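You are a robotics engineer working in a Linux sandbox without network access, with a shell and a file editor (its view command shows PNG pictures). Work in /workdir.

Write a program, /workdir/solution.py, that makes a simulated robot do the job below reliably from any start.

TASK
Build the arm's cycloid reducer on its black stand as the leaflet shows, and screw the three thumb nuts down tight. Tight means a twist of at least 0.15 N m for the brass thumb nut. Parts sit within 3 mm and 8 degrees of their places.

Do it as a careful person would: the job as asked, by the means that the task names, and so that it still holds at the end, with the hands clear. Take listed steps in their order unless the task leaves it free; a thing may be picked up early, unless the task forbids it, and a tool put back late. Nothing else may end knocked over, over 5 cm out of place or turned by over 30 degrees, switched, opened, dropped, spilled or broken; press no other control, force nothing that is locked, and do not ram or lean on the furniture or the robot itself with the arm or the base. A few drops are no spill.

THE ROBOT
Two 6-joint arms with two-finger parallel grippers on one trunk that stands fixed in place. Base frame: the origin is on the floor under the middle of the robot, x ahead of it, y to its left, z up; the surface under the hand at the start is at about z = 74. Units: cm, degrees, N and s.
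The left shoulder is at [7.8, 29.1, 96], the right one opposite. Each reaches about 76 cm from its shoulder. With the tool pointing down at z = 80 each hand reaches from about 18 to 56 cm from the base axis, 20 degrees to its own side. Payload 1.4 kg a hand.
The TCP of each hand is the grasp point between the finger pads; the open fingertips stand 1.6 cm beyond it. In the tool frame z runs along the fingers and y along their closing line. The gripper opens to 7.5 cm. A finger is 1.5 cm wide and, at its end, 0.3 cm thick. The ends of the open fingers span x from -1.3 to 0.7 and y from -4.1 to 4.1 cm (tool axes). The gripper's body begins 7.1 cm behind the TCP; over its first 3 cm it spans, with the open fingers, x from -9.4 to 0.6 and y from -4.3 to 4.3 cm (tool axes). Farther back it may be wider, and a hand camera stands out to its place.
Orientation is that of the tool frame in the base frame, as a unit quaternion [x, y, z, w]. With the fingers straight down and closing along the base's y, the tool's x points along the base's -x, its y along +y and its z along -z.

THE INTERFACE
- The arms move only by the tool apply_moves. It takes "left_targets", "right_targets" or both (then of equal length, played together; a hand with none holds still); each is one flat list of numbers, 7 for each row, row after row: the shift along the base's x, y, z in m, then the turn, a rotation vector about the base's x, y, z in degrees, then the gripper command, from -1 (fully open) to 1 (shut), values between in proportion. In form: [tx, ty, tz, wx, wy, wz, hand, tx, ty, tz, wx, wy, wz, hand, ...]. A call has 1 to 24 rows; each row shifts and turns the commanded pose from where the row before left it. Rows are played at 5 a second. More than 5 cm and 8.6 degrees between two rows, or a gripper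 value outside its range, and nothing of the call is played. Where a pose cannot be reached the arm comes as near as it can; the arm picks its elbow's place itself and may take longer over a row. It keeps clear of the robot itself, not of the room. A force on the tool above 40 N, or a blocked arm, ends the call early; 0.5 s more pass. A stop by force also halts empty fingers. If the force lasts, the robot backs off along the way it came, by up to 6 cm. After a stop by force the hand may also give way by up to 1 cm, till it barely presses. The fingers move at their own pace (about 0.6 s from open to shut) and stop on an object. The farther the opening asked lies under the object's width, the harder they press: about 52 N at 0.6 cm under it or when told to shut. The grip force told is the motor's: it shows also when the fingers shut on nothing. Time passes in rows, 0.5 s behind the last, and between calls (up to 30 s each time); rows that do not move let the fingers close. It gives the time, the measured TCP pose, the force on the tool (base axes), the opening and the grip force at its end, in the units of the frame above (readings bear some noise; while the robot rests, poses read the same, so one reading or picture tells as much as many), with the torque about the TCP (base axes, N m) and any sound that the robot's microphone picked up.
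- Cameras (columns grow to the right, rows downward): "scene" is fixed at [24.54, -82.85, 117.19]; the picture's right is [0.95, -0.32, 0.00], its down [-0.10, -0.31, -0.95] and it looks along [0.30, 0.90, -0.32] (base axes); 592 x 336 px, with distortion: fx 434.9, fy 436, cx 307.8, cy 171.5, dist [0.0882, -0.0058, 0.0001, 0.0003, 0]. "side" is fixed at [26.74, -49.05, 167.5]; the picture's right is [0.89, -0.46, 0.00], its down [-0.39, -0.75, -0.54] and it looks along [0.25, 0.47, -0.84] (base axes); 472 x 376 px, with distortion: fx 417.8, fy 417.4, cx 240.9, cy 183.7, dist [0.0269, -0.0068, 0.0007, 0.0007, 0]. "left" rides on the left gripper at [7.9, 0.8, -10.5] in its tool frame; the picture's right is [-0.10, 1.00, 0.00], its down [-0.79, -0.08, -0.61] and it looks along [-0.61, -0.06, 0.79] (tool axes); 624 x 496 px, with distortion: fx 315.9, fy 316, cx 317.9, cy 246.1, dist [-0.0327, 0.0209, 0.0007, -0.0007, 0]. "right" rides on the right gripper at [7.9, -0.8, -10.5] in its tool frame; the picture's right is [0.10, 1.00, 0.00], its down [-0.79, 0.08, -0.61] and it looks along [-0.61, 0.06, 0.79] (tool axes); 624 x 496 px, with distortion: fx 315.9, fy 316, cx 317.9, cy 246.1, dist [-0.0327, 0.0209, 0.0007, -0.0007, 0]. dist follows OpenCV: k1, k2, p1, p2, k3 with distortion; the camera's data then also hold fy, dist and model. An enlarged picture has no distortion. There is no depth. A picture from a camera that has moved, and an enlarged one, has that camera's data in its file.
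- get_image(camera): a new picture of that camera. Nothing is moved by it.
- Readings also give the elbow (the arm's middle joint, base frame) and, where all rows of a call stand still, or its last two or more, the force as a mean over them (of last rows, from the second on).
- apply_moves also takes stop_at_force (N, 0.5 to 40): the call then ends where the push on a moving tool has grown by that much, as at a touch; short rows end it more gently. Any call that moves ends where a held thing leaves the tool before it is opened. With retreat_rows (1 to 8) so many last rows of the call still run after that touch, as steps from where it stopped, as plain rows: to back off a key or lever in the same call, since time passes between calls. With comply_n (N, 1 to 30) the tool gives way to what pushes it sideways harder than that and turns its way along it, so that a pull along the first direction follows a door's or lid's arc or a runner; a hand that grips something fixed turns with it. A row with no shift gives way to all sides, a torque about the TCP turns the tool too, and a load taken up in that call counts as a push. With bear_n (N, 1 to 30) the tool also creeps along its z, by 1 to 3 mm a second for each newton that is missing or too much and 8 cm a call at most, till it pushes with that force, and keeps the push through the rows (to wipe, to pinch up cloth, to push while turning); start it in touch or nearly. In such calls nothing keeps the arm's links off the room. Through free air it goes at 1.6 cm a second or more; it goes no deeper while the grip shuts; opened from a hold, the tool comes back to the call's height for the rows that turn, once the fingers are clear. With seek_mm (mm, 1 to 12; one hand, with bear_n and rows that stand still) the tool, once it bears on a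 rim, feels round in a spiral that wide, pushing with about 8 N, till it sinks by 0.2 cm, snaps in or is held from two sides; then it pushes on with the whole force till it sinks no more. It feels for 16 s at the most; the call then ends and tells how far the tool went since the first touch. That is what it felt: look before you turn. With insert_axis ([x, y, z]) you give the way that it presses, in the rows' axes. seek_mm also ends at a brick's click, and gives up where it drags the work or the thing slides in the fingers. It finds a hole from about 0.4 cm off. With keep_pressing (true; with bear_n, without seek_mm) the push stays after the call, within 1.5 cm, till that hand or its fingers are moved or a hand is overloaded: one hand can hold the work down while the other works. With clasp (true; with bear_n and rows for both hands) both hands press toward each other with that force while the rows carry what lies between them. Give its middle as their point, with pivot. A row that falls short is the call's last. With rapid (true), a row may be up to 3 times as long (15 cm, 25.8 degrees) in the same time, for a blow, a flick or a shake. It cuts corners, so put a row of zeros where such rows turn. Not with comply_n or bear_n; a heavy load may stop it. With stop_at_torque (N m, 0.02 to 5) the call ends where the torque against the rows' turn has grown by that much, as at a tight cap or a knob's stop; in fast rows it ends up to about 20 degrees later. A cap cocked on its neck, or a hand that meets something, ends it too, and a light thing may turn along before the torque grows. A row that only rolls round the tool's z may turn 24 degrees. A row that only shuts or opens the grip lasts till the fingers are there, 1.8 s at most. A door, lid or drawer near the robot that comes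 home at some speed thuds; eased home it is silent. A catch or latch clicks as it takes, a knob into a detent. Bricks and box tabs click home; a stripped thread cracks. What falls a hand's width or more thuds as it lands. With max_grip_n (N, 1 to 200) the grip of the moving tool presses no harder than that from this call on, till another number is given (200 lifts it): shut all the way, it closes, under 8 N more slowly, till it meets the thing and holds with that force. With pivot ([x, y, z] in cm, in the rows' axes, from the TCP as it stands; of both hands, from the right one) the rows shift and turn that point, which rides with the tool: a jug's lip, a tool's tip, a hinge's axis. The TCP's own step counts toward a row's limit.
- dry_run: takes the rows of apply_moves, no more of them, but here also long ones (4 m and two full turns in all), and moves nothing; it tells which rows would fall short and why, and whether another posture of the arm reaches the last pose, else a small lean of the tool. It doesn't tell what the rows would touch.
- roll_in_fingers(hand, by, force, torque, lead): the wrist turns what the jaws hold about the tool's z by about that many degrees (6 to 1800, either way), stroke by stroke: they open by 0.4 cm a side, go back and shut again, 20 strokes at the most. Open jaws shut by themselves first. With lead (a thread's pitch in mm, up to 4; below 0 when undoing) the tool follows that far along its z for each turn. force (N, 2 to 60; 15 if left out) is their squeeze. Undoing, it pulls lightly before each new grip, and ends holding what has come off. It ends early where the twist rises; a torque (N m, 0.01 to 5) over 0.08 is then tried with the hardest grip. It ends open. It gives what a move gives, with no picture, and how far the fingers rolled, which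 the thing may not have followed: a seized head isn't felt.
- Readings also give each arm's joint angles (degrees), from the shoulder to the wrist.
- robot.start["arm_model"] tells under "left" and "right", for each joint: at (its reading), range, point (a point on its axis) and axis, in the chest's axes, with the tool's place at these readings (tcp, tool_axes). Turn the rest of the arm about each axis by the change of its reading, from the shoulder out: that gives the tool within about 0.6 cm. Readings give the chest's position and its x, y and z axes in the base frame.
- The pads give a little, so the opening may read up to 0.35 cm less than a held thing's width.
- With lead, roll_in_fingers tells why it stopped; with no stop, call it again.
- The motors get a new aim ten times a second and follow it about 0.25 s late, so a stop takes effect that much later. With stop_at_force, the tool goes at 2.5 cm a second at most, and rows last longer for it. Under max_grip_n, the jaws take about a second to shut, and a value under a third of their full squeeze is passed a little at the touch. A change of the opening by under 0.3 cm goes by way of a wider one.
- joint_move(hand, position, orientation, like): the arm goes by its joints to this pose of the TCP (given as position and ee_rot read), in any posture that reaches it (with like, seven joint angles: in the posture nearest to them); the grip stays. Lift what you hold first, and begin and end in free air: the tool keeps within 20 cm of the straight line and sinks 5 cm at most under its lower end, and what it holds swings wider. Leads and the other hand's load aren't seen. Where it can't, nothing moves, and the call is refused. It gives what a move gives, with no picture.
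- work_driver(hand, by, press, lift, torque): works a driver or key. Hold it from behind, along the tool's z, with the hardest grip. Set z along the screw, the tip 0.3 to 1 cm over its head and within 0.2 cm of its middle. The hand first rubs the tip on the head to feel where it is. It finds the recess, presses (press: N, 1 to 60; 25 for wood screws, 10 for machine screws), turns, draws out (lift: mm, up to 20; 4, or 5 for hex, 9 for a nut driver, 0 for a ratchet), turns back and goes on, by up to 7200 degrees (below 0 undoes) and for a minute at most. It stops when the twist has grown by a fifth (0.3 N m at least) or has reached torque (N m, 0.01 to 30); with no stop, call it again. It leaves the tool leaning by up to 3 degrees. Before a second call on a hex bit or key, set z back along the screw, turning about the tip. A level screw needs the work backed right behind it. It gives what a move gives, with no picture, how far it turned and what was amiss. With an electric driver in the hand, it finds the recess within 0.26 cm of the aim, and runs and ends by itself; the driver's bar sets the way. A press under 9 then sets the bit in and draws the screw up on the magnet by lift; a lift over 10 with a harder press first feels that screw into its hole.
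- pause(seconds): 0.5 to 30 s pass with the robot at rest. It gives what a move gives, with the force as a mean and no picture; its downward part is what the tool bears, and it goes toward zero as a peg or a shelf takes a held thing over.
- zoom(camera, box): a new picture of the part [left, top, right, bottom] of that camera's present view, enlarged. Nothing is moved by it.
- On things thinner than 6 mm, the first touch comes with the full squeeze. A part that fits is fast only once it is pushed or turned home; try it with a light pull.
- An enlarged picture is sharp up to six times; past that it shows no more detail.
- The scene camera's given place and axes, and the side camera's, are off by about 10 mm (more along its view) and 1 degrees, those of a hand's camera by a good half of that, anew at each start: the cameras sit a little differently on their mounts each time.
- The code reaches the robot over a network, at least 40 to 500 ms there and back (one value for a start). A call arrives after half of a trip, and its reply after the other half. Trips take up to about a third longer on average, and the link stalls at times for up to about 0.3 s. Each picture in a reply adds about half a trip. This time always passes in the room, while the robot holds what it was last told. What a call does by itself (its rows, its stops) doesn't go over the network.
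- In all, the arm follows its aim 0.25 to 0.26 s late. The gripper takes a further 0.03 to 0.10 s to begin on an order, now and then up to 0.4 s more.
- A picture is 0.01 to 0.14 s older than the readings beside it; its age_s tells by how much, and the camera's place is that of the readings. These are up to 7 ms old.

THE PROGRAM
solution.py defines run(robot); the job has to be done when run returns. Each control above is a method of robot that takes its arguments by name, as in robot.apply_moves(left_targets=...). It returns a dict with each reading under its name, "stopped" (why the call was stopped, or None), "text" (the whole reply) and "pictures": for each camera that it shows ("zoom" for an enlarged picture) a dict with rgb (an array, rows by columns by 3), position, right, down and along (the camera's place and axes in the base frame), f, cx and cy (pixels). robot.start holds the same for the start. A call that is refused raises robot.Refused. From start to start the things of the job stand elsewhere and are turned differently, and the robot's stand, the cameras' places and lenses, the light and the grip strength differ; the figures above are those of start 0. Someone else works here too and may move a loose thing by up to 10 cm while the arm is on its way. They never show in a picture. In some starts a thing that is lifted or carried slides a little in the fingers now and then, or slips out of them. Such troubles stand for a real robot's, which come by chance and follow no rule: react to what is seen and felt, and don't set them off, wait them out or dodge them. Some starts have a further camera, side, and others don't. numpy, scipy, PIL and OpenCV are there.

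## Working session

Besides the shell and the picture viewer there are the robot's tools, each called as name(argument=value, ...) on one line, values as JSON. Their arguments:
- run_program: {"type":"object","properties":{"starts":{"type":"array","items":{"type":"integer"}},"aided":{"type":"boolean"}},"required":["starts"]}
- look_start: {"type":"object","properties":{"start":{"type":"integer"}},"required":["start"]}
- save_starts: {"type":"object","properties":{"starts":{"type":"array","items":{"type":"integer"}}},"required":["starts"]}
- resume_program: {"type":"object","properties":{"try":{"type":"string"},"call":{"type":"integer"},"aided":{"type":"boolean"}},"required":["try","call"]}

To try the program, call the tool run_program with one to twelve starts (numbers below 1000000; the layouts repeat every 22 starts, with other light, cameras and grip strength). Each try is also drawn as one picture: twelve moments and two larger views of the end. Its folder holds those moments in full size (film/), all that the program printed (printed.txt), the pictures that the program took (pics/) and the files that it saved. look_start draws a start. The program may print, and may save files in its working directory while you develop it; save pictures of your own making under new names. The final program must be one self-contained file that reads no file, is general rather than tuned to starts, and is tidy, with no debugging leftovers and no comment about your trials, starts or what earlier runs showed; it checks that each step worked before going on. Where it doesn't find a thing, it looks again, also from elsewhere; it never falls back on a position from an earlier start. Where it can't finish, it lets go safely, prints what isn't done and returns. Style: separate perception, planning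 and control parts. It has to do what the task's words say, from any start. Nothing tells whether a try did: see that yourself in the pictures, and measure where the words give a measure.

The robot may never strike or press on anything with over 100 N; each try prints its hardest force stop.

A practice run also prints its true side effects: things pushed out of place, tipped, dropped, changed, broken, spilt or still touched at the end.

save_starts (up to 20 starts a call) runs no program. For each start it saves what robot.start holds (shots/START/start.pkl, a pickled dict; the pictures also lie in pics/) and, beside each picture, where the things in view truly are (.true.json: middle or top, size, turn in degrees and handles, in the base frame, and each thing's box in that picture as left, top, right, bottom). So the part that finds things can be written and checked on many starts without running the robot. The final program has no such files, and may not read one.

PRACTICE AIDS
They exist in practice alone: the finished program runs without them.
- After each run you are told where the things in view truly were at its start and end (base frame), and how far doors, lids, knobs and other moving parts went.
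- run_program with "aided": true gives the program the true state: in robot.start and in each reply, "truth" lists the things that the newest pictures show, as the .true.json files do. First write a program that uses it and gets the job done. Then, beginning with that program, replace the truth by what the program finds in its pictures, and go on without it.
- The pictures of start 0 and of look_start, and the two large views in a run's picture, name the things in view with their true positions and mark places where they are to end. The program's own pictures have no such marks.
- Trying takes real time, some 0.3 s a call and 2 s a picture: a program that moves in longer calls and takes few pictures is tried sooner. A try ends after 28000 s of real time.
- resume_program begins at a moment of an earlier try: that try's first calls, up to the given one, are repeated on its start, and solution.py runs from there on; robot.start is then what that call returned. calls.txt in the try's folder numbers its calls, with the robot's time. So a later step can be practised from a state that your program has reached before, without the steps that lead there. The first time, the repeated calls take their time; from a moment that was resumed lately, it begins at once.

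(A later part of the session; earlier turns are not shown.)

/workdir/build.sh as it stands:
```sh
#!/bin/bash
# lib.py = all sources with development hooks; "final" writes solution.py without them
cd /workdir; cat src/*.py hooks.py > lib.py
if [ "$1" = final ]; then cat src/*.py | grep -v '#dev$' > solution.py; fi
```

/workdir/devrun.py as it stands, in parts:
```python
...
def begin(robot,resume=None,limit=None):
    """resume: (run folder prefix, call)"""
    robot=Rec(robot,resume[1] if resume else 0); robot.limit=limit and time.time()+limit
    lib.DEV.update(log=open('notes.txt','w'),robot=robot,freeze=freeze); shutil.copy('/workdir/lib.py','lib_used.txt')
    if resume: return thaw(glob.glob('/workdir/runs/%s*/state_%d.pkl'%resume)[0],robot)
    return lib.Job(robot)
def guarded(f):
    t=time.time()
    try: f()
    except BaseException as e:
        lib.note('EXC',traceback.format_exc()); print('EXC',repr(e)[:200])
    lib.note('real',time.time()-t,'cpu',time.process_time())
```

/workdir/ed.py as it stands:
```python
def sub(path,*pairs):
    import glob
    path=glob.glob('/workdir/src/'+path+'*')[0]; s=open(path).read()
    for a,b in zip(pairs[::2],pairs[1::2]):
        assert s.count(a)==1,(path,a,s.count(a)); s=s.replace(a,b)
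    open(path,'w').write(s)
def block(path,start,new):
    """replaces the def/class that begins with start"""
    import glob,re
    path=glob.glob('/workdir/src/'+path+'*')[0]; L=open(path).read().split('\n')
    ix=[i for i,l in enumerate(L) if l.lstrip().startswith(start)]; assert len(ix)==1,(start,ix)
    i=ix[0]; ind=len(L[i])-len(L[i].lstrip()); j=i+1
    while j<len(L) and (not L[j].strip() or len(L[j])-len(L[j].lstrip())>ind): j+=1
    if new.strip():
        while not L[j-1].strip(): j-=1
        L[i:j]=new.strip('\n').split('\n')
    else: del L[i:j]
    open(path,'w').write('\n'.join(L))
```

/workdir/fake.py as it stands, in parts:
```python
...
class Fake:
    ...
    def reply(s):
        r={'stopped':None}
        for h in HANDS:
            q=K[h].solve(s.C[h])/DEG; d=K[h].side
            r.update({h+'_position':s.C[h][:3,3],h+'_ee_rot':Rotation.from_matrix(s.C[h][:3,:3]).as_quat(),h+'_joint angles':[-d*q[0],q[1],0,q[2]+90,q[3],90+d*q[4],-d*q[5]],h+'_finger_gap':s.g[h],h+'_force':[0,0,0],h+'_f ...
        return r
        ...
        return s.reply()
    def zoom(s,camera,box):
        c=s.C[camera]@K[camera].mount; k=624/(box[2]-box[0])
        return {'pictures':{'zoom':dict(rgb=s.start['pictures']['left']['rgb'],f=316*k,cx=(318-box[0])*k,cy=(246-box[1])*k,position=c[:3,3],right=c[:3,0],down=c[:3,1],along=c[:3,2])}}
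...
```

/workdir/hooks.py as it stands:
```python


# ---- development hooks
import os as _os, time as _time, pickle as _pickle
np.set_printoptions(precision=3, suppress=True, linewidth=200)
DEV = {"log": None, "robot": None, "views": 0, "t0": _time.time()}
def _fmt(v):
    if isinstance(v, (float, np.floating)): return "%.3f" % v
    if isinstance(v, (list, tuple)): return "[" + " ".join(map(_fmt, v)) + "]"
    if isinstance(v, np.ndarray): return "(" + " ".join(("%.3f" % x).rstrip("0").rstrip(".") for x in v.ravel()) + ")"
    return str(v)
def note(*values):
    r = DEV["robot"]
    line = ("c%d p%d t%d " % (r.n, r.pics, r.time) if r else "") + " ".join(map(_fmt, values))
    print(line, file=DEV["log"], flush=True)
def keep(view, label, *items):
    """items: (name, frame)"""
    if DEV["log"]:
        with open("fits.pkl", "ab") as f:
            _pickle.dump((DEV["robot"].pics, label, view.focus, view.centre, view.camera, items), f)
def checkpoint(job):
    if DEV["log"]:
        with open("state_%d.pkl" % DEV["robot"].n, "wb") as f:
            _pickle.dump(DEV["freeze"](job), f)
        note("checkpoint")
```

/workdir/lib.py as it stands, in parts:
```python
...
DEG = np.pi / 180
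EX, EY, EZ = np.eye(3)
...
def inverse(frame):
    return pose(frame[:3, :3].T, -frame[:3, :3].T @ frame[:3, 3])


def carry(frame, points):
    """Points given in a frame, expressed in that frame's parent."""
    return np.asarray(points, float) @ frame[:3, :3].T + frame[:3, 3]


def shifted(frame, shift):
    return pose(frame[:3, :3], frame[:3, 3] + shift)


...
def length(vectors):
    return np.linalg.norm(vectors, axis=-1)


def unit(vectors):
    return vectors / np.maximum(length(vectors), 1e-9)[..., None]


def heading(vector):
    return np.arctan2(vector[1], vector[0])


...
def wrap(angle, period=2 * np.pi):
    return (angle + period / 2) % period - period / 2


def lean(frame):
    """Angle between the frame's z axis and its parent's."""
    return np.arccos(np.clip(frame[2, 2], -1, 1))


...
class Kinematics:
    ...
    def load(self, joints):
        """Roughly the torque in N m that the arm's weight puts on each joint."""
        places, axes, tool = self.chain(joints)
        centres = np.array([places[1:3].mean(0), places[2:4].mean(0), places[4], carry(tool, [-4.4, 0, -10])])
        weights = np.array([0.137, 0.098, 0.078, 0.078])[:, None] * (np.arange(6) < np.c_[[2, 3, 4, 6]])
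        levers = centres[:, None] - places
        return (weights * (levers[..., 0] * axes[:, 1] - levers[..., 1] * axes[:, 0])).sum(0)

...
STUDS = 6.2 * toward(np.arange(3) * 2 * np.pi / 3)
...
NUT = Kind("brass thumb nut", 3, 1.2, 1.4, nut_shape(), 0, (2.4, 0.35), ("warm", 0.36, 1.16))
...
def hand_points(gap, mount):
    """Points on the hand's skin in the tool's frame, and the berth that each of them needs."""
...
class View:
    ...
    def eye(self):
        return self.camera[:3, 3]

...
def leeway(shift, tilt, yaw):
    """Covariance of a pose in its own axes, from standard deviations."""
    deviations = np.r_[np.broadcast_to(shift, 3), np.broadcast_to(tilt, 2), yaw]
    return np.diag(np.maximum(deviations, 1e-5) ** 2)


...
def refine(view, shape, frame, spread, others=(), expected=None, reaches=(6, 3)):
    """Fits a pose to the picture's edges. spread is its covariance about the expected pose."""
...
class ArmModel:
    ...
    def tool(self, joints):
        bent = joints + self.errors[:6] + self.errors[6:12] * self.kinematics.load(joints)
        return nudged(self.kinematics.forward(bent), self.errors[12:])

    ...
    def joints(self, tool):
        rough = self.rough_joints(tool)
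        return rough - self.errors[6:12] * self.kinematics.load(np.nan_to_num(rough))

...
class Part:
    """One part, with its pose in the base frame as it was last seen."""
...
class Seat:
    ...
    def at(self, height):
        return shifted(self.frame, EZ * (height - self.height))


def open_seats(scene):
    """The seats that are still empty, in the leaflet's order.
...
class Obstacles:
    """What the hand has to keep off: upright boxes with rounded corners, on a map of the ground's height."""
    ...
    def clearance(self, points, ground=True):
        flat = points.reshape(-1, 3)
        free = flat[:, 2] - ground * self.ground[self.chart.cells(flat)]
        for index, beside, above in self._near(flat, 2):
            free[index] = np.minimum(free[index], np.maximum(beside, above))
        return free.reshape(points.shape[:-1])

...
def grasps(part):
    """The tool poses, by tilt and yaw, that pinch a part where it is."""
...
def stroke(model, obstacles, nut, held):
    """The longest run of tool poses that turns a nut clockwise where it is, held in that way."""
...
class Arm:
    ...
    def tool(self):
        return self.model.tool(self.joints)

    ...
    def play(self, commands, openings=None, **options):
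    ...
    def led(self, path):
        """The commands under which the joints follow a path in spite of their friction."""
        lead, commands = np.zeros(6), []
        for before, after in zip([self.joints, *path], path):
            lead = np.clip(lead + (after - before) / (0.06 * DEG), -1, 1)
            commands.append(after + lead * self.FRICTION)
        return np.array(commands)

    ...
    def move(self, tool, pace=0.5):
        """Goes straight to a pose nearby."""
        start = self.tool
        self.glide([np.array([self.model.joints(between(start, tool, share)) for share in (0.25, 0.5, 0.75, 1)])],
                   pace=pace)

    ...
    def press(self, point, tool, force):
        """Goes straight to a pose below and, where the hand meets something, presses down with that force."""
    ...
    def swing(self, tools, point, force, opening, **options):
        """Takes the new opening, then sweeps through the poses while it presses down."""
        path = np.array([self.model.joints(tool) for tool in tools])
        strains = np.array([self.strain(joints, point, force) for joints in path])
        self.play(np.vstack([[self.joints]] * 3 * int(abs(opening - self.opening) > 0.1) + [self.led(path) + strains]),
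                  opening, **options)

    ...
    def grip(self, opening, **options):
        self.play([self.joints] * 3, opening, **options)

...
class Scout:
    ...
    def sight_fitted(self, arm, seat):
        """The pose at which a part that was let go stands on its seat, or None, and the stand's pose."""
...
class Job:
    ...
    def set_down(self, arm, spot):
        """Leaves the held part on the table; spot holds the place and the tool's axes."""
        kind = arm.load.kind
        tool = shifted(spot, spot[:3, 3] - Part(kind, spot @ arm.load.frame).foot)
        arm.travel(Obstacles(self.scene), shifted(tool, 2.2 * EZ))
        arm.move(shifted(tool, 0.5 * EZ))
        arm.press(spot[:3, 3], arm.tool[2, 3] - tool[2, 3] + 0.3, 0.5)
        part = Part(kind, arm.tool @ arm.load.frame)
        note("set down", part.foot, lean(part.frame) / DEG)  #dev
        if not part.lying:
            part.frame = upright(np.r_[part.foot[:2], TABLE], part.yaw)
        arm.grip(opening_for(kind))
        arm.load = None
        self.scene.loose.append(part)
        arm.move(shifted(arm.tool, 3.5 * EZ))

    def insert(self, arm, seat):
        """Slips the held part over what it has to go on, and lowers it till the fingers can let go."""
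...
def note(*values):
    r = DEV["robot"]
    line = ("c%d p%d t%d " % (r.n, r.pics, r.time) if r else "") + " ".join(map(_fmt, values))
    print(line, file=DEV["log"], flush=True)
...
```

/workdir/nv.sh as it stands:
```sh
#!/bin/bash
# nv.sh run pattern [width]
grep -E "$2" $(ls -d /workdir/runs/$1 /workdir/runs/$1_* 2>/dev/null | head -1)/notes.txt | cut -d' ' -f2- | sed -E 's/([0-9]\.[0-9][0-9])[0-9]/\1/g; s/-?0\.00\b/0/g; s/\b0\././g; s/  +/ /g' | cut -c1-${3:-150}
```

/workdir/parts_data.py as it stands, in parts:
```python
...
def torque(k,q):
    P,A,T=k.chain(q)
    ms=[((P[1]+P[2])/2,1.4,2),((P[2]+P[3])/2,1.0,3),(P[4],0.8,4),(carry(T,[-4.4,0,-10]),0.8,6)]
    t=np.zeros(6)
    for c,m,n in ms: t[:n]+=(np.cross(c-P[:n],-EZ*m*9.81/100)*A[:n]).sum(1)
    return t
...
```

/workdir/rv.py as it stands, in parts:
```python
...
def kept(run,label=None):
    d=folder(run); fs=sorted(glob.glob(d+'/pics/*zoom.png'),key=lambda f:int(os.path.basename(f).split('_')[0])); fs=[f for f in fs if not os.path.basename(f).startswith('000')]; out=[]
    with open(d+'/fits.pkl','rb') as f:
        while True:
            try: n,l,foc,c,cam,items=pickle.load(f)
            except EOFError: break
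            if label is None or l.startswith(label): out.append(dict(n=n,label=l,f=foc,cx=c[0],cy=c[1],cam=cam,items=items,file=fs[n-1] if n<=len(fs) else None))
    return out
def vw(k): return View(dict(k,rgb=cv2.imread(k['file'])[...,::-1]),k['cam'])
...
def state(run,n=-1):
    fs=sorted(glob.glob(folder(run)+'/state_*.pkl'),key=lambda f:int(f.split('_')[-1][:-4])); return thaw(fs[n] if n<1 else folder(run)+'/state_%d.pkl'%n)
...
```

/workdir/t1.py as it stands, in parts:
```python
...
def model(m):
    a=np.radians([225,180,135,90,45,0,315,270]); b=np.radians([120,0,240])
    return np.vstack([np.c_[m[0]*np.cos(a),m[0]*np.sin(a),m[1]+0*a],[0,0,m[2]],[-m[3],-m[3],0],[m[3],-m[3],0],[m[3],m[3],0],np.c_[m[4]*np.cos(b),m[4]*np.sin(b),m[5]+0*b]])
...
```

```bash
cd /workdir && python - <<'E'
from ed import *
sub('60',"arm.press(spot[:3, 3], arm.tool[2, 3] - tool[2, 3] + 0.3, 0.5)","arm.press(spot[:3, 3], shifted(tool, -0.2 * EZ), 0.5)")
s=open('fake.py').read().replace("    def zoom(s,","    def joint_move(s,**kw): return s.reply()\n    def zoom(s,"); open('fake.py','w').write(s)
E
./build.sh && timeout 500 python fake.py | tail -3
```

```text
  glide left 10 miss (0.273 -0.844 0.578 -0.514 -0.437 0.37) (0.026 -0.142 -0.45) F (0 0 0)
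scan (58 54.8 74) []
27.717379093170166 771
```

run_program(starts=[0,3,2])

```text
start 0: the program ran to its end; ended at 502 s after 257 calls; force stops 0; side effects: cyc nut is still touched; picture: runs/014_start0/film.png
truly, at the start (base frame, cm): eccentric cam middle [41.4, 19.0, 74.5], turned 7.0 degrees; small red bearing middle [26.5, -0.8, 74.5], turned 127.0 degrees; lobed disc middle [55.3, 38.6, 74.5], turned -25.0 degrees; bronze roller middle [33.9, 9.0, 74.9], turned 54.0 degrees; bronze roller middle [49.7, -18.8, 74.9], turned -14.0 degrees; bronze roller middle [49.5, -5.4, 74.9], turned -179.0 degrees; bronze roller middle [32.0, -17.4, 74.9], turned -54.0 degrees; bronze roller middle [53.7, -6.0, 74.9], turned -45.0 degrees; bronze roller middle [40.2, -20.6, 75.9], turned -166.0 degrees; bronze roller middle [36.8, 3.1, 74.9], turned 52.0 degrees; bronze roller middle [59.0, -1.7, 74.9], turned -89.0 degrees; output flange middle [35.5, 20.1, 76.1], turned 113.0 degrees; large black bearing middle [46.6, 27.7, 74.5], turned -23.0 degrees; reducer cover middle [72.4, 19.7, 75.0], turned 25.0 degrees; white spacer middle [51.5, -29.3, 74.9], turned -133.0 degrees; white spacer middle [58.6, -18.6, 74.9], turned 95.0 degrees
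truly, at the end (base frame, cm): eccentric cam middle [41.4, 19.0, 74.5], turned 7.0 degrees; small red bearing middle [26.5, -0.8, 74.5], turned 127.0 degrees; lobed disc middle [55.3, 38.6, 74.5], turned -25.0 degrees; bronze roller middle [33.9, 9.0, 74.9], turned 54.0 degrees; bronze roller middle [49.7, -18.8, 74.9], turned -14.0 degrees; bronze roller middle [49.5, -5.4, 74.9], turned -179.0 degrees; bronze roller middle [32.0, -17.4, 74.9], turned -54.0 degrees; bronze roller middle [53.7, -6.0, 74.9], turned -45.0 degrees; bronze roller middle [40.2, -20.6, 75.9], turned -166.0 degrees; bronze roller middle [36.8, 3.1, 74.9], turned 52.0 degrees; bronze roller middle [59.0, -1.7, 74.9], turned -89.0 degrees; output flange middle [35.5, 20.1, 76.1], turned 113.0 degrees; large black bearing middle [46.6, 27.7, 74.5], turned -23.0 degrees; reducer cover middle [47.7, 7.4, 83.1], turned 30.0 degrees; white spacer middle [45.4, 0.6, 81.1], turned -103.0 degrees; white spacer middle [45.4, 11.4, 81.1], turned 124.0 degrees
[0, 0, 0, 0, 0, 0, 0, 0, 0]
EXC Setback('the brass thumb nut does not sit well in the fingers')

start 3: the program ran to its end; ended at 445 s after 278 calls; force stops 0; side effects: cyc nut is still touched; picture: runs/014_start3/film.png
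truly, at the start (base frame, cm): eccentric cam middle [47.0, 32.3, 74.5], turned -167.0 degrees; small red bearing middle [42.8, 28.3, 74.5], turned -96.0 degrees; lobed disc middle [32.4, 36.7, 74.5], turned -171.0 degrees; bronze roller middle [54.5, -23.4, 74.9], turned -104.0 degrees; bronze roller middle [24.0, -5.2, 74.9], turned 6.0 degrees; bronze roller middle [64.5, -5.4, 74.9], turned -100.0 degrees; bronze roller middle [60.0, -27.1, 74.9], turned -141.0 degrees; bronze roller middle [48.6, 22.9, 74.9], turned 63.0 degrees; bronze roller middle [47.1, -30.6, 74.9], turned 4.0 degrees; bronze roller middle [31.9, 12.0, 74.9], turned 83.0 degrees; bronze roller middle [35.0, -17.1, 74.9], turned 21.0 degrees; output flange middle [61.7, 13.3, 76.1], turned 166.0 degrees; large black bearing middle [35.7, 17.3, 74.5], turned 5.0 degrees; reducer cover middle [63.7, 26.5, 75.0], turned 139.0 degrees; white spacer middle [59.0, -15.9, 74.9], turned -18.0 degrees; white spacer middle [34.4, 1.1, 74.9], turned 81.0 degrees
truly, at the end (base frame, cm): eccentric cam middle [47.0, 32.3, 74.5], turned -167.0 degrees; small red bearing middle [42.8, 28.3, 74.5], turned -96.0 degrees; lobed disc middle [32.4, 36.7, 74.5], turned -171.0 degrees; bronze roller middle [54.5, -23.4, 74.9], turned -104.0 degrees; bronze roller middle [24.0, -5.2, 74.9], turned 6.0 degrees; bronze roller middle [64.5, -5.4, 74.9], turned -100.0 degrees; bronze roller middle [60.0, -27.1, 74.9], turned -141.0 degrees; bronze roller middle [48.6, 22.9, 74.9], turned 63.0 degrees; bronze roller middle [47.1, -30.6, 74.9], turned 4.0 degrees; bronze roller middle [31.9, 12.0, 74.9], turned 83.0 degrees; bronze roller middle [35.0, -17.1, 74.9], turned 21.0 degrees; output flange middle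 [48.5, 6.0, 82.6], turned 167.0 degrees; large black bearing middle [48.5, 6.0, 82.2], turned -1.0 degrees; reducer cover middle [47.7, 4.6, 83.1], turned 150.0 degrees; white spacer middle [45.4, 11.3, 81.1], turned 11.0 degrees; white spacer middle [54.7, 6.0, 81.1], turned 103.0 degrees
[0, 0, 0, 0, 0, 0, 0, 0, 0]

start 2: the program ran to its end; ended at 369 s after 184 calls; force stops 0; side effects: cyc nut is still touched; picture: runs/014_start2/film.png
truly, at the start (base frame, cm): eccentric cam middle [22.0, 38.9, 74.5], turned -89.0 degrees; small red bearing middle [65.4, 27.0, 74.5], turned 134.0 degrees; lobed disc middle [30.8, 25.0, 74.5], turned 28.0 degrees; bronze roller middle [52.9, -14.1, 74.9], turned 98.0 degrees; bronze roller middle [51.8, -18.2, 74.9], turned -74.0 degrees; bronze roller middle [34.7, 4.0, 74.9], turned -93.0 degrees; bronze roller middle [62.3, -22.7, 74.9], turned 115.0 degrees; bronze roller middle [30.6, 15.0, 74.9], turned -136.0 degrees; bronze roller middle [57.8, 0.6, 74.9], turned 105.0 degrees; bronze roller middle [59.0, 21.6, 74.9], turned 142.0 degrees; bronze roller middle [52.6, -10.9, 74.9], turned 123.0 degrees; output flange middle [50.9, 27.3, 76.1], turned -86.0 degrees; large black bearing middle [47.6, 36.4, 74.5], turned 132.0 degrees; reducer cover middle [68.4, 38.9, 75.0], turned 112.0 degrees; white spacer middle [34.1, 18.6, 74.9], turned -9.0 degrees; white spacer middle [37.1, 14.1, 74.9], turned 17.0 degrees
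truly, at the end (base frame, cm): eccentric cam middle [22.0, 38.9, 74.5], turned -89.0 degrees; small red bearing middle [65.4, 27.0, 74.5], turned 134.0 degrees; lobed disc middle [30.8, 25.0, 74.5], turned 28.0 degrees; bronze roller middle [52.9, -14.1, 74.9], turned 98.0 degrees; bronze roller middle [51.8, -18.2, 74.9], turned -74.0 degrees; bronze roller middle [34.7, 4.0, 74.9], turned -93.0 degrees; bronze roller middle [62.3, -22.7, 74.9], turned 115.0 degrees; bronze roller middle [30.6, 15.0, 74.9], turned -136.0 degrees; bronze roller middle [57.8, 0.6, 74.9], turned 105.0 degrees; bronze roller middle [59.0, 21.6, 74.9], turned 142.0 degrees; bronze roller middle [52.6, -10.9, 74.9], turned 123.0 degrees; output flange middle [50.9, 27.3, 76.1], turned -86.0 degrees; large black bearing middle [47.6, 36.4, 74.5], turned 132.0 degrees; reducer cover middle [68.4, 38.9, 75.0], turned 112.0 degrees; white spacer middle [34.1, 18.6, 74.9], turned -9.0 degrees; white spacer middle [37.1, 14.1, 74.9], turned 17.0 degrees
[0, 0, 0, 0, 0, 0, 0, 0, 0]
```

```bash
cd /workdir && for s in 0 3 2; do echo == $s; ./nv.sh 014_start$s 'NUT|free|stroke|STOPPED|EXC|fitted|lowered|REFUSED' 170; done
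```

```text
== 0
p44 t174 lowered -.03
p45 t177 fitted white spacer .67 188 (-.06 .03 .02) (.08 .18 -0)
p50 t207 lowered -.03
p51 t210 fitted white spacer .70 182 (-.03 -.04 .05) (.02 -.14 -0)
p56 t231 lowered -.04
p57 t234 fitted white spacer .71 191 (-.11 -.06 .09) (.19 .04 0)
p66 t284 lowered -.09
p67 t287 fitted cover .63 202 (0 0 0) (-.26 .16 0)
p69 t303 stroke 29
p74 t317 NUT sunk (-.06 .1 3.4) (1.02 -.02) F (-7.3 -5.2 -1.6) T (-.05 .04 -.02) 2.24
p75 t321 NUT jiggled (-.07 .16 3.13) (1.20 .08) F (-6.7 -4.8 1.3) T (.01 -.03 .01) 2.24
p76 t328 NUT turned 168 (.17 -.10 3.10) (-.55 .14) F (-7.7 -7 1.5) T (.07 -.04 .09) 2.24
p77 t337 fitted brass thumb nut .70 181 (-.04 .11 .44) (.42 -.31 -0)
p77 t337 free 3.14 (-.23 -.05 -.01)
p79 t346 NUT turned 168 (.14 -.09 3.1) (.04 -.09) F (-6.4 -7.5 1.4) T (.2 -.09 .06) 2.25
p80 t354 fitted brass thumb nut .73 181 (-.02 .07 .41) (.25 -.15 0)
p80 t354 free 3.11 (.02 -.09 -.02)
p81 t363 NUT turned 168 (.10 -.04 3.13) (-.38 -.35) F (-5.3 -6 .8) T (-.2 .31 .07) 2.27
p82 t371 fitted brass thumb nut .68 182 (-.01 .05 .37) (.33 -.37 0)
p82 t371 free 3.07 (-.17 0 .08)
p84 t379 NUT turned 168 (.16 -.11 2.99) (-.07 .04) F (-2.8 -2.8 4.3) T (-.07 .23 .07) 2.30
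p85 t387 fitted brass thumb nut .72 183 (-.04 .10 .30) (.23 .14 0)
p85 t387 free 3.00 (.10 -.02 -.10)
p86 t397 NUT turned 168 (.20 -.14 2.91) (-.34 .09) F (-8.7 -8.9 1.5) T (.23 -.15 .06) 2.25
p87 t406 fitted brass thumb nut .73 181 (-.04 .09 .25) (.36 -.13 -0)
p87 t406 free 2.95 (-.10 0 .04)
p89 t415 NUT turned 168 (.14 -.09 2.90) (.01 -.21) F (-7.2 -6.2 3.1) T (.03 .12 .1) 2.25
p90 t423 fitted brass thumb nut .69 181 (-.01 .06 .24) (.14 -.21 0)
p90 t423 free 2.94 (0 -.02 -.07)
p92 t432 NUT turned 168 (.17 -.10 2.85) (-.16 -.04) F (-9.3 -8.5 1.5) T (.07 0 .06) 2.28
p93 t440 fitted brass thumb nut .71 181 (-.05 .10 .15) (.34 .03 0)
p93 t440 free 2.85 (-.08 -.12 .07)
p94 t449 NUT turned 168 (.04 .02 2.96) (-.05 -.23) F (-1.9 -1.6 2.8) T (-.05 .07 .05) 2.24
p95 t457 fitted brass thumb nut .72 184 (-.04 .09 .12) (.09 .07 0)
p95 t457 free 2.82 (-.26 -.09 .10)
p97 t466 NUT turned 168 (.17 -.14 2.73) (-.11 .14) F (-9.7 -8 1.9) T (.17 -.09 .06) 2.13
p98 t474 fitted brass thumb nut .70 184 (-.01 .08 .08) (0 -.03 0)
p98 t474 free 2.78 (.21 .01 -.20)
p99 t484 NUT turned 168 (.19 -.18 2.65) (-.35 -.18) F (-9.4 -8.6 .9) T (.27 -.27 .04) 2.16
p100 t492 fitted brass thumb nut .66 185 (0 .04 .06) (.01 -.23 0)
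p100 t492 free 2.76 (-.1 -.11 .03)
p102 t501 EXC Traceback (most recent call last):
 st=job.scout.sight_seat(arm,seat); r=inverse(st)@arm.held; note('NUT',tag,r[:3,3]-seat.at(0)[:3,3],r[:2,2]/DEG,'F',arm.force,'T',arm.torque,arm.gap); return st,r[2,3]
== 3
p45 t163 lowered -.01
p46 t166 fitted output flange .83 287 (0 0 .03) (.19 .28 0)
p53 t189 lowered -.03
p54 t191 fitted large black bearing .81 278 (.01 0 .07) (-.59 -.81 -0)
p59 t211 lowered -.10
p60 t214 fitted white spacer .71 190 (-.06 .04 .02) (-.26 .09 0)
p65 t239 lowered -.04
p66 t242 fitted white spacer .76 186 (-.05 -.08 .06) (.48 .13 0)
p72 t271 lowered -.10
p73 t274 fitted white spacer .70 184 (-.05 .06 .04) (-.39 -.13 -0)
p87 t309 lowered -.09
p88 t311 fitted cover .64 182 (.01 -.05 .01) (-.50 .06 0)
p90 t329 stroke 29
p93 t338 NUT sunk (-.04 .09 3.72) (1.21 .42) F (-11 -7.9 -1.1) T (-.04 -.13 .02) 2.27
p94 t342 NUT jiggled (-.08 .13 3.19) (1.97 .54) F (-1.4 -1.3 4.9) T (.05 -.09 .05) 2.27
p95 t350 NUT turned 168 (.14 -.10 3.11) (-.77 .08) F (-7.5 -7.6 .7) T (-.04 -.04 .07) 2.27
p96 t358 fitted brass thumb nut .76 185 (-.05 .05 .52) (-.21 -.25 0)
p96 t358 free 3.22 (-.06 .16 -.15)
p98 t367 NUT turned 168 (.12 -.08 3.10) (-.03 -.07) F (-5 -5.5 1.7) T (-.37 .36 .1) 2.27
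p99 t375 fitted brass thumb nut .77 185 (-.07 .08 .44) (-.03 -.13 -0)
p99 t375 free 3.14 (.02 .14 .20)
p101 t384 NUT turned 168 (.12 -.09 3.04) (0 .05) F (-6.7 -6.5 2.3) T (-.21 .03 .06) 2.25
p102 t392 fitted brass thumb nut .74 185 (-.05 .07 .41) (-.03 -.24 0)
p102 t392 free 3.11 (-.04 .03 -.20)
p104 t400 NUT turned 168 (.12 -.09 3.01) (.01 -.01) F (-5.8 -5.5 .9) T (-.3 .18 .12) 2.27
p105 t408 fitted brass thumb nut .76 184 (-.04 .05 .38) (-.12 -.32 0)
p105 t408 free 3.08 (.07 .07 .11)
p107 t417 NUT turned 168 (.11 -.10 2.96) (-.02 .07) F (-4.9 -4.5 2.2) T (-.51 .41 .14) 2.29
p108 t424 fitted brass thumb nut .75 183 (-.05 .08 .31) (.09 -.29 0)
p108 t424 free 3.01 (.08 -.04 -.16)
p110 t433 NUT turned 168 (.12 -.09 2.92) (0 .07) F (-6 -5.7 .5) T (-.34 .15 .1) 2.25
p111 t441 fitted brass thumb nut .76 181 (-.04 .07 .28) (0 -.34 0)
p111 t441 free 2.98 (-.19 .16 .17)
p111 t443 STOPPED stopped in row 7 (right hand): the torque grew by the amount asked; the commanded pose is now the measured one
p113 t444 NUT stopped (-.05 .15 2.91) (-.01 0) F (0 .1 -.1) T (-.05 .12 -.05) 2.25
== 2
p37 t139 stroke 29
p42 t151 NUT sunk (.07 .10 3.46) (.66 -.52) F (3.2 -2.3 .9) T (.01 .07 -.06) 2.26
p43 t154 NUT jiggled (.11 .13 3.14) (.76 -.59) F (-1.1 .7 4.2) T (-.2 -.19 0) 2.26
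p44 t162 NUT turned 168 (-.08 -.14 3.08) (.02 .17) F (-4.4 1.7 1.8) T (.22 .25 .1) 2.26
p45 t169 fitted brass thumb nut .69 184 (.03 .06 .52) (-.10 .22 -0)
p45 t169 free 3.22 (-.09 -.25 -.22)
p47 t178 NUT turned 168 (-.06 -.14 3.07) (.06 .25) F (-7.6 2.5 1.6) T (.05 -.16 .06) 2.26
p48 t186 fitted brass thumb nut .70 184 (.04 .08 .45) (.07 .06 -0)
p48 t186 free 3.15 (.18 -.20 -.03)
p50 t194 NUT turned 168 (-.09 -.14 3.03) (.25 .24) F (-6 1.1 3.6) T (.06 -.12 .09) 2.26
p51 t202 fitted brass thumb nut .67 184 (.04 .07 .41) (.06 .17 -0)
p51 t202 free 3.11 (-.12 -.26 -.20)
p53 t210 NUT turned 168 (-.07 -.14 2.98) (.01 .30) F (-7.2 3.3 .6) T (.07 -.1 .09) 2.23
p54 t218 fitted brass thumb nut .68 183 (.04 .04 .38) (-.42 -.17 0)
p54 t218 free 3.08 (.28 -.17 -.04)
p56 t226 NUT turned 168 (-.08 -.14 2.93) (.26 .2) F (-8.2 3.7 2.6) T (.04 -.16 .09) 2.29
p57 t233 fitted brass thumb nut .70 184 (.05 .08 .30) (.08 -.01 -0)
p57 t233 free 3.00 (-.09 -.20 -.19)
p59 t241 NUT turned 168 (-.06 -.13 2.89) (.05 .20) F (-7 3.8 .6) T (-.06 -.35 .06) 2.23
p60 t249 fitted brass thumb nut .67 184 (.04 .09 .26) (0 -.12 0)
p60 t249 free 2.96 (.07 -.13 .01)
p62 t258 NUT turned 168 (-.07 -.13 2.83) (.09 .08) F (-.7 -.7 3.9) T (.03 -.24 .06) 2.26
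p63 t266 fitted brass thumb nut .67 183 (.02 .06 .24) (.04 .23 -0)
p63 t266 free 2.94 (.15 -.09 -.25)
p64 t276 NUT turned 168 (-.08 -.23 2.68) (.07 -.09) F (-4.8 1.6 2.1) T (.14 -.16 .1) 2.23
p65 t283 fitted brass thumb nut .64 184 (.03 .04 .20) (-.35 -.04 0)
p65 t283 free 2.90 (-.05 -.10 -.09)
p67 t291 NUT turned 168 (-.05 -.16 2.73) (.10 .25) F (-9.5 4.7 1.8) T (-.14 -.47 .08) 2.29
p68 t299 fitted brass thumb nut .66 184 (.05 .08 .11) (.08 -.26 -0)
p68 t299 free 2.81 (.09 -.20 -.12)
p69 t308 NUT turned 168 (-.07 -.16 2.66) (.10 -.07) F (-6.2 3.5 2.2) T (.06 -.2 .1) 2.23
p70 t316 fitted brass thumb nut .67 184 (.04 .05 .08) (-.15 -.01 0)
p70 t316 free 2.78 (-.04 -.15 -.08)
p72 t324 NUT turned 168 (-.04 -.12 2.65) (.13 -.02) F (-2.5 1.8 2.7) T (.01 -.24 .11) 2.26
p73 t332 fitted brass thumb nut .62 184 (.03 .04 .05) (-.26 .07 0)
p73 t332 free 2.75 (.30 -.18 -.10)
p75 t341 NUT turned 168 (-.10 -.18 2.58) (.26 .18) F (-6.2 2.8 2.2) T (.03 -.17 .11) 2.26
p76 t348 fitted brass thumb nut .63 184 (.02 .02 .02) (-.36 .12 0)
p76 t348 free 2.72 (-.07 -.18 -.18)
p78 t357 NUT turned 168 (-.08 -.17 2.54) (.09 .25) F (-2.4 .1 2.2) T (.06 -.38 .57) 2.26
p79 t365 fitted brass thumb nut .59 184 (0 0 0) (-.41 .30 0)
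p79 t365 free 2.69 (.29 -.14 -.12)
p79 t367 STOPPED stopped in row 6 (left hand): the torque grew by the amount asked; the commanded pose is now the measured one
p81 t368 NUT stopped (.09 .13 2.56) (-.30 .09) F (.4 .1 -.4) T (.11 .15 -.05) 2.26
```

View /workdir/runs/014_start3/film.png

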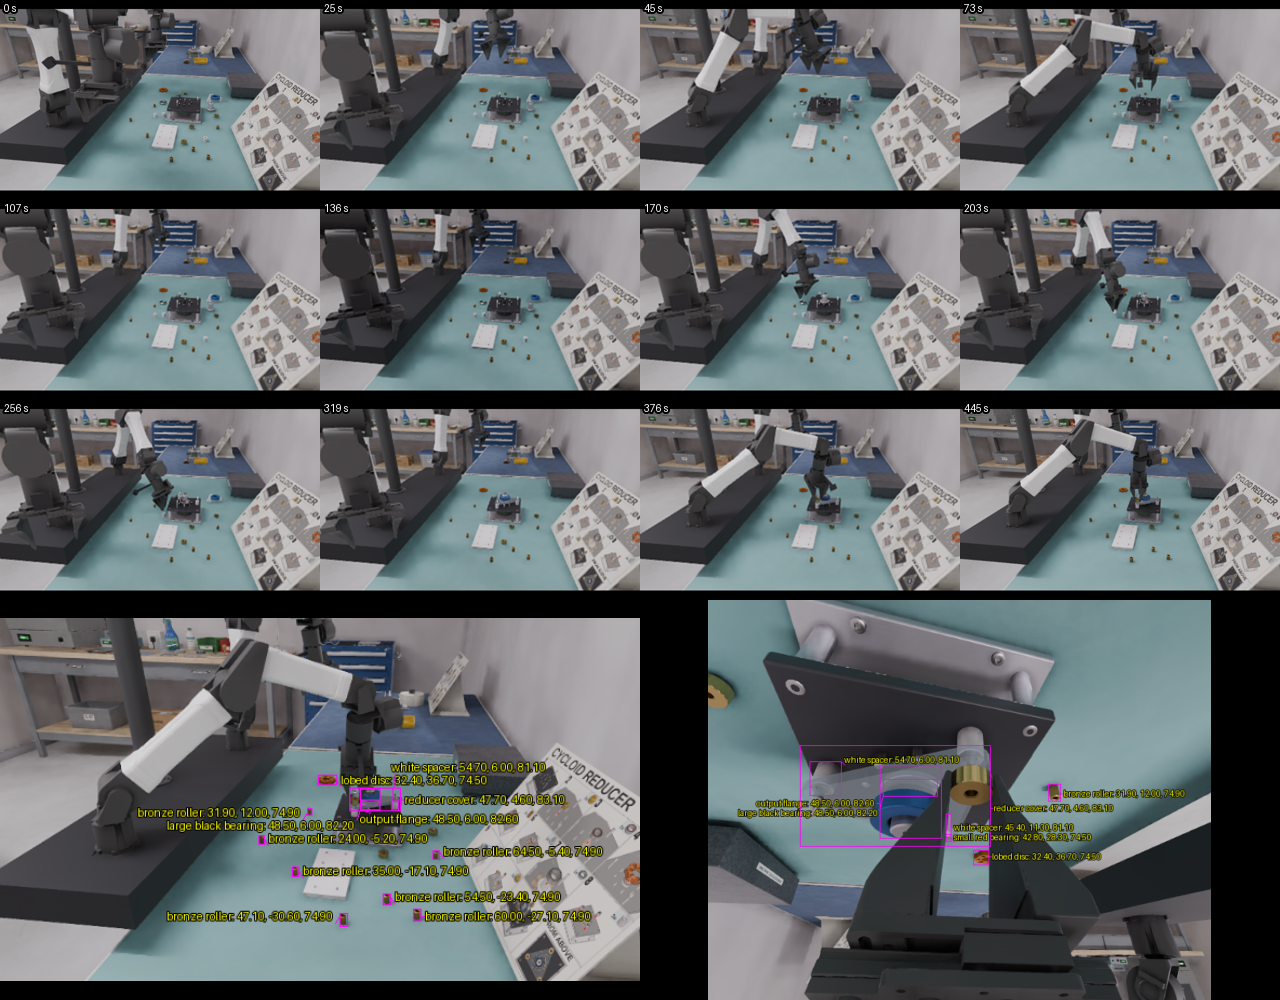

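```bash
cd /workdir && python rv.py 014_start0 94,96,98,99,101,102 0.66 && ./nv.sh 014_start0 'load|sight ' 170 | tail -14; tail -5 runs/014_start0/notes.txt; cat runs/014_start2/printed.txt | tail -5
```

```text
p84 t379 load brass thumb nut .73 159 (-.25 0 .14) (.18 -.81 -.04)
p86 t397 sight .49 439 (-.22 .18 -.06 -0 0 0) held .78 (0 0 -.04) (0 -.11 -.15)
p88 t415 sight .47 430 (-.21 .16 -.1 0 0 0) held .77 (-.03 .07 .22) (-.49 -.18 -.21)
p89 t415 load brass thumb nut .70 161 (-.13 -.01 .06) (.07 -.10 -.02)
p91 t432 sight .47 429 (-.19 .11 -.08 -0 0 0) held .78 (-.01 .03 .06) (-.15 -.16 -.21)
p92 t432 load brass thumb nut .69 162 (-.03 0 -.01) (.05 0 -.01)
p94 t449 sight .47 420 (-.20 .14 -.05 -0 0 0) held .79 (-.03 -.01 .25) (-.43 -.15 -.17)
p96 t466 sight .50 430 (-.18 .11 -.07 0 0 0) held .72 (-.06 .17 .41) (-1.00 -.22 -.23)
p97 t466 load brass thumb nut .60 173 (-.34 -.01 .16) (.04 -.84 -.01)
p99 t484 sight .52 422 (-.24 .17 -.07 0 0 0) held .70 (.01 .01 -.03) (-.37 -.28 -.34)
p101 t501 sight .53 438 (.08 -.03 -.01 0 0 0) held .07 (.28 .31 .09) (.17 0 0)
p102 t501 load brass thumb nut .11 149 (.86 -.24 -.42) (-.10 -14.46 .01)
 self.inspect_load(arm)
 File "/workdir/lib.py", line 1692, in inspect_load
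  File "/workdir/lib.py", line 1692, in inspect_load
    raise Setback("the " + kind.name + " does not sit well in the fingers")
lib.Setback: the brass thumb nut does not sit well in the fingers

c257 p102 t501 real 831.103 cpu 41.248
[0, 0, 0, 0, 0, 0, 0, 0, 0]
```

View /workdir/v/a.png

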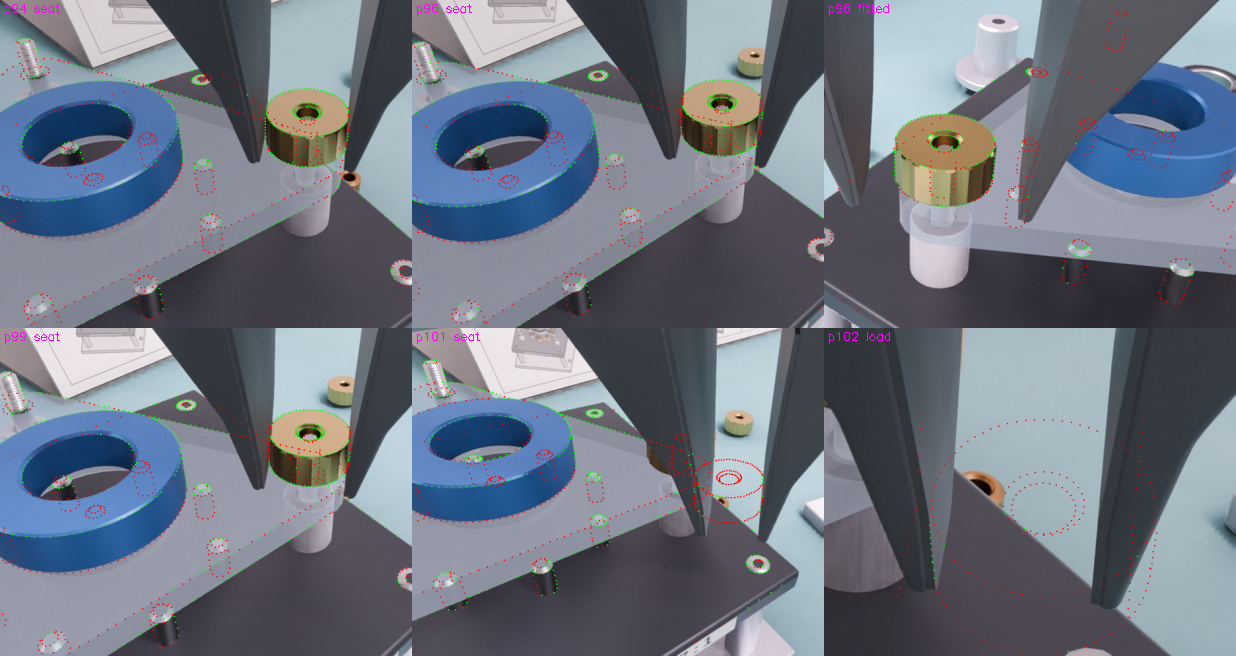

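```bash
cd /workdir && cat > t16.py <<'E'
from rv import *
import lib
for run in ('014_start0','014_start2','014_start3'):
    job=state(run); sc=job.scene; arm=[a for a in job.arms.values() if a.hand in job.scout.working][0]
    print(run,arm.hand,'joints',arm.joints/DEG,'tilt',180-lean(arm.tool)/DEG, arm.load and arm.load.centre)
    p,b=hand_points(2.4,arm.model.mount); c=Obstacles(sc).clearance(carry(arm.tool,p)); i=c.argsort()[:4]; print(c[i],p[i])
    for k in kept(run):
        if k['label'] in('seat','fitted') and k['items'][1][0]==NUT.name:
            v=vw(k); st=k['items'][0][1]; f=k['items'][1][1]
            if (inverse(st)@f)[2,3]>3.4: continue
            fit=refine(v,NUT.shape,f,leeway(.3,.1*DEG,0),reaches=(6,3,3))
            if fit.support<.5: continue
            r=(inverse(st)@fit.frame)[:3,3]; eye=carry(inverse(st),v.eye); d=r-eye; h=unit(d[:2]); e=r[:2]-STUDS[2][:2]
            s=-(e@h)/length(d[:2]); print(k['n'],k['label'],'%.2f'%fit.support,'scale %.4f side %.3f z %.3f'%(s,np.cross(np.r_[h,0],np.r_[e,0])[2],(r+s*d)[2]),end=' | ')
    print()
E
python t16.py; python rv.py 014_start3 111,112,113 0.66 n
```

```text
014_start0 right joints [ 35.836  59.157 -46.589  76.774  14.224 -84.064] tilt 14.443020818450321 None
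[0.859 0.898 0.961 1.023] [[ 0.025 -1.5    1.6  ]
 [-1.406 -1.2    0.7  ]
 [-0.975 -1.2    1.2  ]
 [-0.63  -1.5    1.6  ]]
75 seat 0.66 scale -0.0135 side -0.036 z 3.292 | 76 seat 0.70 scale -0.0175 side 0.006 z 3.298 | 77 fitted 0.71 scale -0.0130 side -0.044 z 3.240 | 78 seat 0.74 scale -0.0173 side 0.006 z 3.252 | 80 fitted 0.75 scale -0.0092 side -0.025 z 3.176 | 81 seat 0.78 scale -0.0168 side 0.010 z 3.206 | 82 fitted 0.71 scale -0.0105 side -0.020 z 3.129 | 83 seat 0.73 scale -0.0149 side 0.010 z 3.153 | 85 fitted 0.73 scale -0.0119 side -0.028 z 3.095 | 86 seat 0.76 scale -0.0191 side 0.010 z 3.116 | 87 fitted 0.74 scale -0.0104 side -0.023 z 3.039 | 88 seat 0.74 scale -0.0178 side 0.009 z 3.067 | 90 fitted 0.73 scale -0.0100 side -0.022 z 2.995 | 91 seat 0.74 scale -0.0177 side 0.008 z 3.020 | 93 fitted 0.72 scale -0.0106 side -0.024 z 2.951 | 94 seat 0.76 scale -0.0190 side 0.011 z 2.976 | 95 fitted 0.74 scale -0.0106 side -0.026 z 2.909 | 96 seat 0.69 scale -0.0203 side 0.008 z 2.929 | 98 fitted 0.73 scale -0.0099 side -0.031 z 2.855 | 99 seat 0.70 scale -0.0213 side 0.011 z 2.884 | 100 fitted 0.71 scale -0.0093 side -0.024 z 2.804 | 
014_start2 left joints [-29.875  48.623 -25.91   67.677  10.563 -80.451] tilt 11.78036232987867 [ 0.088 -0.003  1.618]
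[0.941 0.988 1.05  1.061] [[ 0.68  1.2   1.6 ]
 [ 0.68  1.2   1.2 ]
 [ 0.68  1.2   0.7 ]
 [-0.63  1.2   1.6 ]]
43 seat 0.70 scale -0.0137 side 0.008 z 3.335 | 44 seat 0.73 scale -0.0172 side -0.008 z 3.277 | 45 fitted 0.70 scale -0.0086 side 0.015 z 3.287 | 46 seat 0.67 scale -0.0154 side -0.010 z 3.227 | 48 fitted 0.71 scale -0.0099 side 0.015 z 3.247 | 49 seat 0.72 scale -0.0168 side -0.014 z 3.181 | 51 fitted 0.68 scale -0.0107 side 0.012 z 3.195 | 52 seat 0.68 scale -0.0173 side -0.008 z 3.135 | 54 fitted 0.69 scale -0.0079 side 0.004 z 3.146 | 55 seat 0.64 scale -0.0177 side -0.009 z 3.091 | 57 fitted 0.70 scale -0.0105 side 0.018 z 3.099 | 58 seat 0.69 scale -0.0166 side -0.011 z 3.043 | 60 fitted 0.68 scale -0.0102 side 0.021 z 3.061 | 61 seat 0.65 scale -0.0156 side -0.009 z 2.992 | 63 fitted 0.68 scale -0.0086 side 0.019 z 3.008 | 64 seat 0.66 scale -0.0177 side -0.008 z 2.954 | 65 fitted 0.66 scale -0.0084 side 0.001 z 2.956 | 66 seat 0.66 scale -0.0168 side -0.006 z 2.902 | 68 fitted 0.67 scale -0.0097 side 0.000 z 2.912 | 69 seat 0.62 scale -0.0173 side -0.008 z 2.857 | 70 fitted 0.69 scale -0.0094 side 0.001 z 2.861 | 71 seat 0.63 scale -0.0176 side -0.005 z 2.808 | 73 fitted 0.65 scale -0.0097 side 0.001 z 2.818 | 74 seat 0.64 scale -0.0179 side -0.006 z 2.766 | 76 fitted 0.67 scale -0.0075 side 0.004 z 2.764 | 77 seat 0.64 scale -0.0180 side -0.008 z 2.716 | 79 fitted 0.64 scale -0.0057 side 0.003 z 2.709 | 80 seat 0.67 scale -0.0142 side 0.016 z 2.737 | 
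014_start3 right joints [ 34.63   52.825 -34.36   63.046  20.64  -60.476] tilt 19.605337670604825 [-0.359  0.018  1.782]
[0.685 0.696 0.781 0.818] [[ 0.68 -1.5   1.6 ]
 [ 0.68 -1.2   1.6 ]
 [ 0.68  1.2   1.6 ]
 [-0.63 -1.2   1.6 ]]
94 seat 0.70 scale -0.0103 side -0.026 z 3.329 | 95 seat 0.77 scale -0.0128 side -0.000 z 3.282 | 96 fitted 0.78 scale -0.0097 side 0.004 z 3.289 | 97 seat 0.77 scale -0.0133 side -0.000 z 3.236 | 99 fitted 0.77 scale -0.0097 side -0.000 z 3.248 | 100 seat 0.75 scale -0.0126 side 0.003 z 3.189 | 102 fitted 0.75 scale -0.0078 side 0.002 z 3.193 | 103 seat 0.78 scale -0.0122 side 0.002 z 3.143 | 105 fitted 0.78 scale -0.0080 side 0.005 z 3.145 | 106 seat 0.79 scale -0.0127 side -0.000 z 3.096 | 108 fitted 0.75 scale -0.0087 side 0.002 z 3.098 | 109 seat 0.74 scale -0.0116 side 0.005 z 3.046 | 111 fitted 0.77 scale -0.0076 side 0.002 z 3.052 | 112 seat 0.67 scale -0.0094 side 0.008 z 3.047 | 
```

View /workdir/v/a.png

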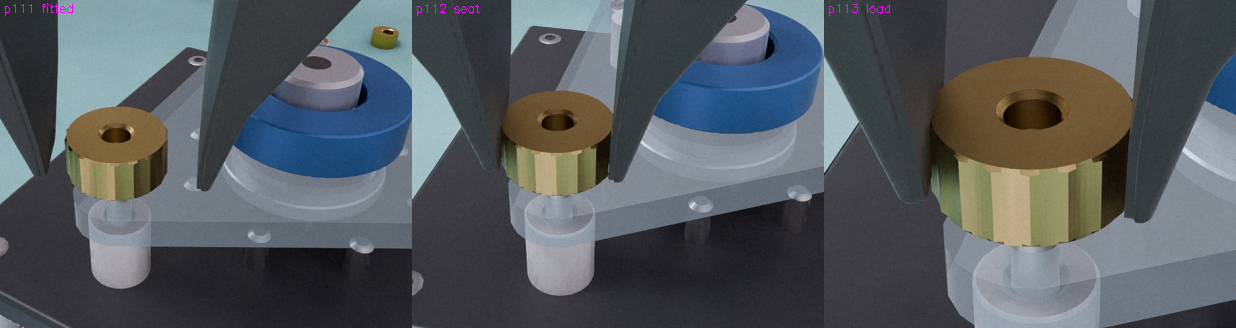

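```bash
cd /workdir && grep -E "checkpoint" runs/014_start2/notes.txt | tail -5; tail -12 runs/014_start2/calls.txt | cut -c1-150; cat > solution.py <<'E'
import sys; sys.path.insert(0,'/workdir')
from devrun import *
from lib import *
def run(robot):
    job=begin(robot,resume=('014_start2',176),limit=900)
    def f():
        sc=job.scene; seat=open_seats(sc)[-1]; arm=job.arms['left']
        f,st=job.scout.sight_fitted(arm,seat)
        held=inverse(grasps(Part(NUT,np.eye(4)))[11,0])
        nut=(st@seat.at(2.72))[:3,3]; T=stroke(arm.model,Obstacles(sc),nut,held)
        for rep in range(2):
            arm.move(T[0]); arm.grip(1.6); note('TQ grip',arm.torque,arm.gap)
            for k,t in enumerate(T[1:]):
                q=arm.model.joints(t); arm.play(np.vstack([arm.led([q])]*2)); note('TQ',6*k+6,'turned',wrap(heading(T[0][:,1])-heading(arm.tool[:,1]))/DEG,'T',arm.torque[2],'lag',(q-arm.joints)/DEG,arm.gap)
                if arm.torque[2]>2: break
            arm.swing(T[k::-1],nut,0,3.5)
            f,st=job.scout.sight_fitted(arm,seat)
    guarded(f)
E
```

```text
c159 p70 t316 checkpoint
c166 p73 t332 checkpoint
c173 p76 t348 checkpoint
c180 p79 t365 checkpoint
c184 p81 t368 checkpoint
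173 349.0 s zoom
174 353.3 s apply_moves
175 357.7 s apply_moves
176 357.8 s zoom
177 358.0 s zoom
178 362.0 s apply_moves
179 365.7 s apply_moves
180 365.8 s zoom
181 367.7 s apply_moves
182 368.5 s joint_move
183 368.6 s zoom
184 368.8 s zoom
```

```bash
cd /workdir && sed -i "s/'014_start2',176/'014_start2',173/" solution.py
```

```text
(no output)
```

resume_program(try="014_start2", call=173)

```text
start 2: the program ran to its end; ended at 425 s after 67 calls; force stops 0; side effects: none; picture: runs/015_start2/film.png
truly, at the start (base frame, cm): eccentric cam middle [22.0, 38.9, 74.5], turned -89.0 degrees; small red bearing middle [65.4, 27.0, 74.5], turned 134.0 degrees; lobed disc middle [30.8, 25.0, 74.5], turned 28.0 degrees; bronze roller middle [52.9, -14.1, 74.9], turned 98.0 degrees; bronze roller middle [51.8, -18.2, 74.9], turned -74.0 degrees; bronze roller middle [34.7, 4.0, 74.9], turned -93.0 degrees; bronze roller middle [62.3, -22.7, 74.9], turned 115.0 degrees; bronze roller middle [30.6, 15.0, 74.9], turned -136.0 degrees; bronze roller middle [57.8, 0.6, 74.9], turned 105.0 degrees; bronze roller middle [59.0, 21.6, 74.9], turned 142.0 degrees; bronze roller middle [52.6, -10.9, 74.9], turned 123.0 degrees; output flange middle [50.9, 27.3, 76.1], turned -86.0 degrees; large black bearing middle [47.6, 36.4, 74.5], turned 132.0 degrees; reducer cover middle [68.4, 38.9, 75.0], turned 112.0 degrees; white spacer middle [34.1, 18.6, 74.9], turned -9.0 degrees; white spacer middle [37.1, 14.1, 74.9], turned 17.0 degrees
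truly, at the end (base frame, cm): eccentric cam middle [22.0, 38.9, 74.5], turned -89.0 degrees; small red bearing middle [65.4, 27.0, 74.5], turned 134.0 degrees; lobed disc middle [30.8, 25.0, 74.5], turned 28.0 degrees; bronze roller middle [52.9, -14.1, 74.9], turned 98.0 degrees; bronze roller middle [51.8, -18.2, 74.9], turned -74.0 degrees; bronze roller middle [34.7, 4.0, 74.9], turned -93.0 degrees; bronze roller middle [62.3, -22.7, 74.9], turned 115.0 degrees; bronze roller middle [30.6, 15.0, 74.9], turned -136.0 degrees; bronze roller middle [57.8, 0.6, 74.9], turned 105.0 degrees; bronze roller middle [59.0, 21.6, 74.9], turned 142.0 degrees; bronze roller middle [52.6, -10.9, 74.9], turned 123.0 degrees; output flange middle [50.9, 27.3, 76.1], turned -86.0 degrees; large black bearing middle [47.6, 36.4, 74.5], turned 132.0 degrees; reducer cover middle [68.4, 38.9, 75.0], turned 112.0 degrees; white spacer middle [34.1, 18.6, 74.9], turned -9.0 degrees; white spacer middle [37.1, 14.1, 74.9], turned 17.0 degrees
```

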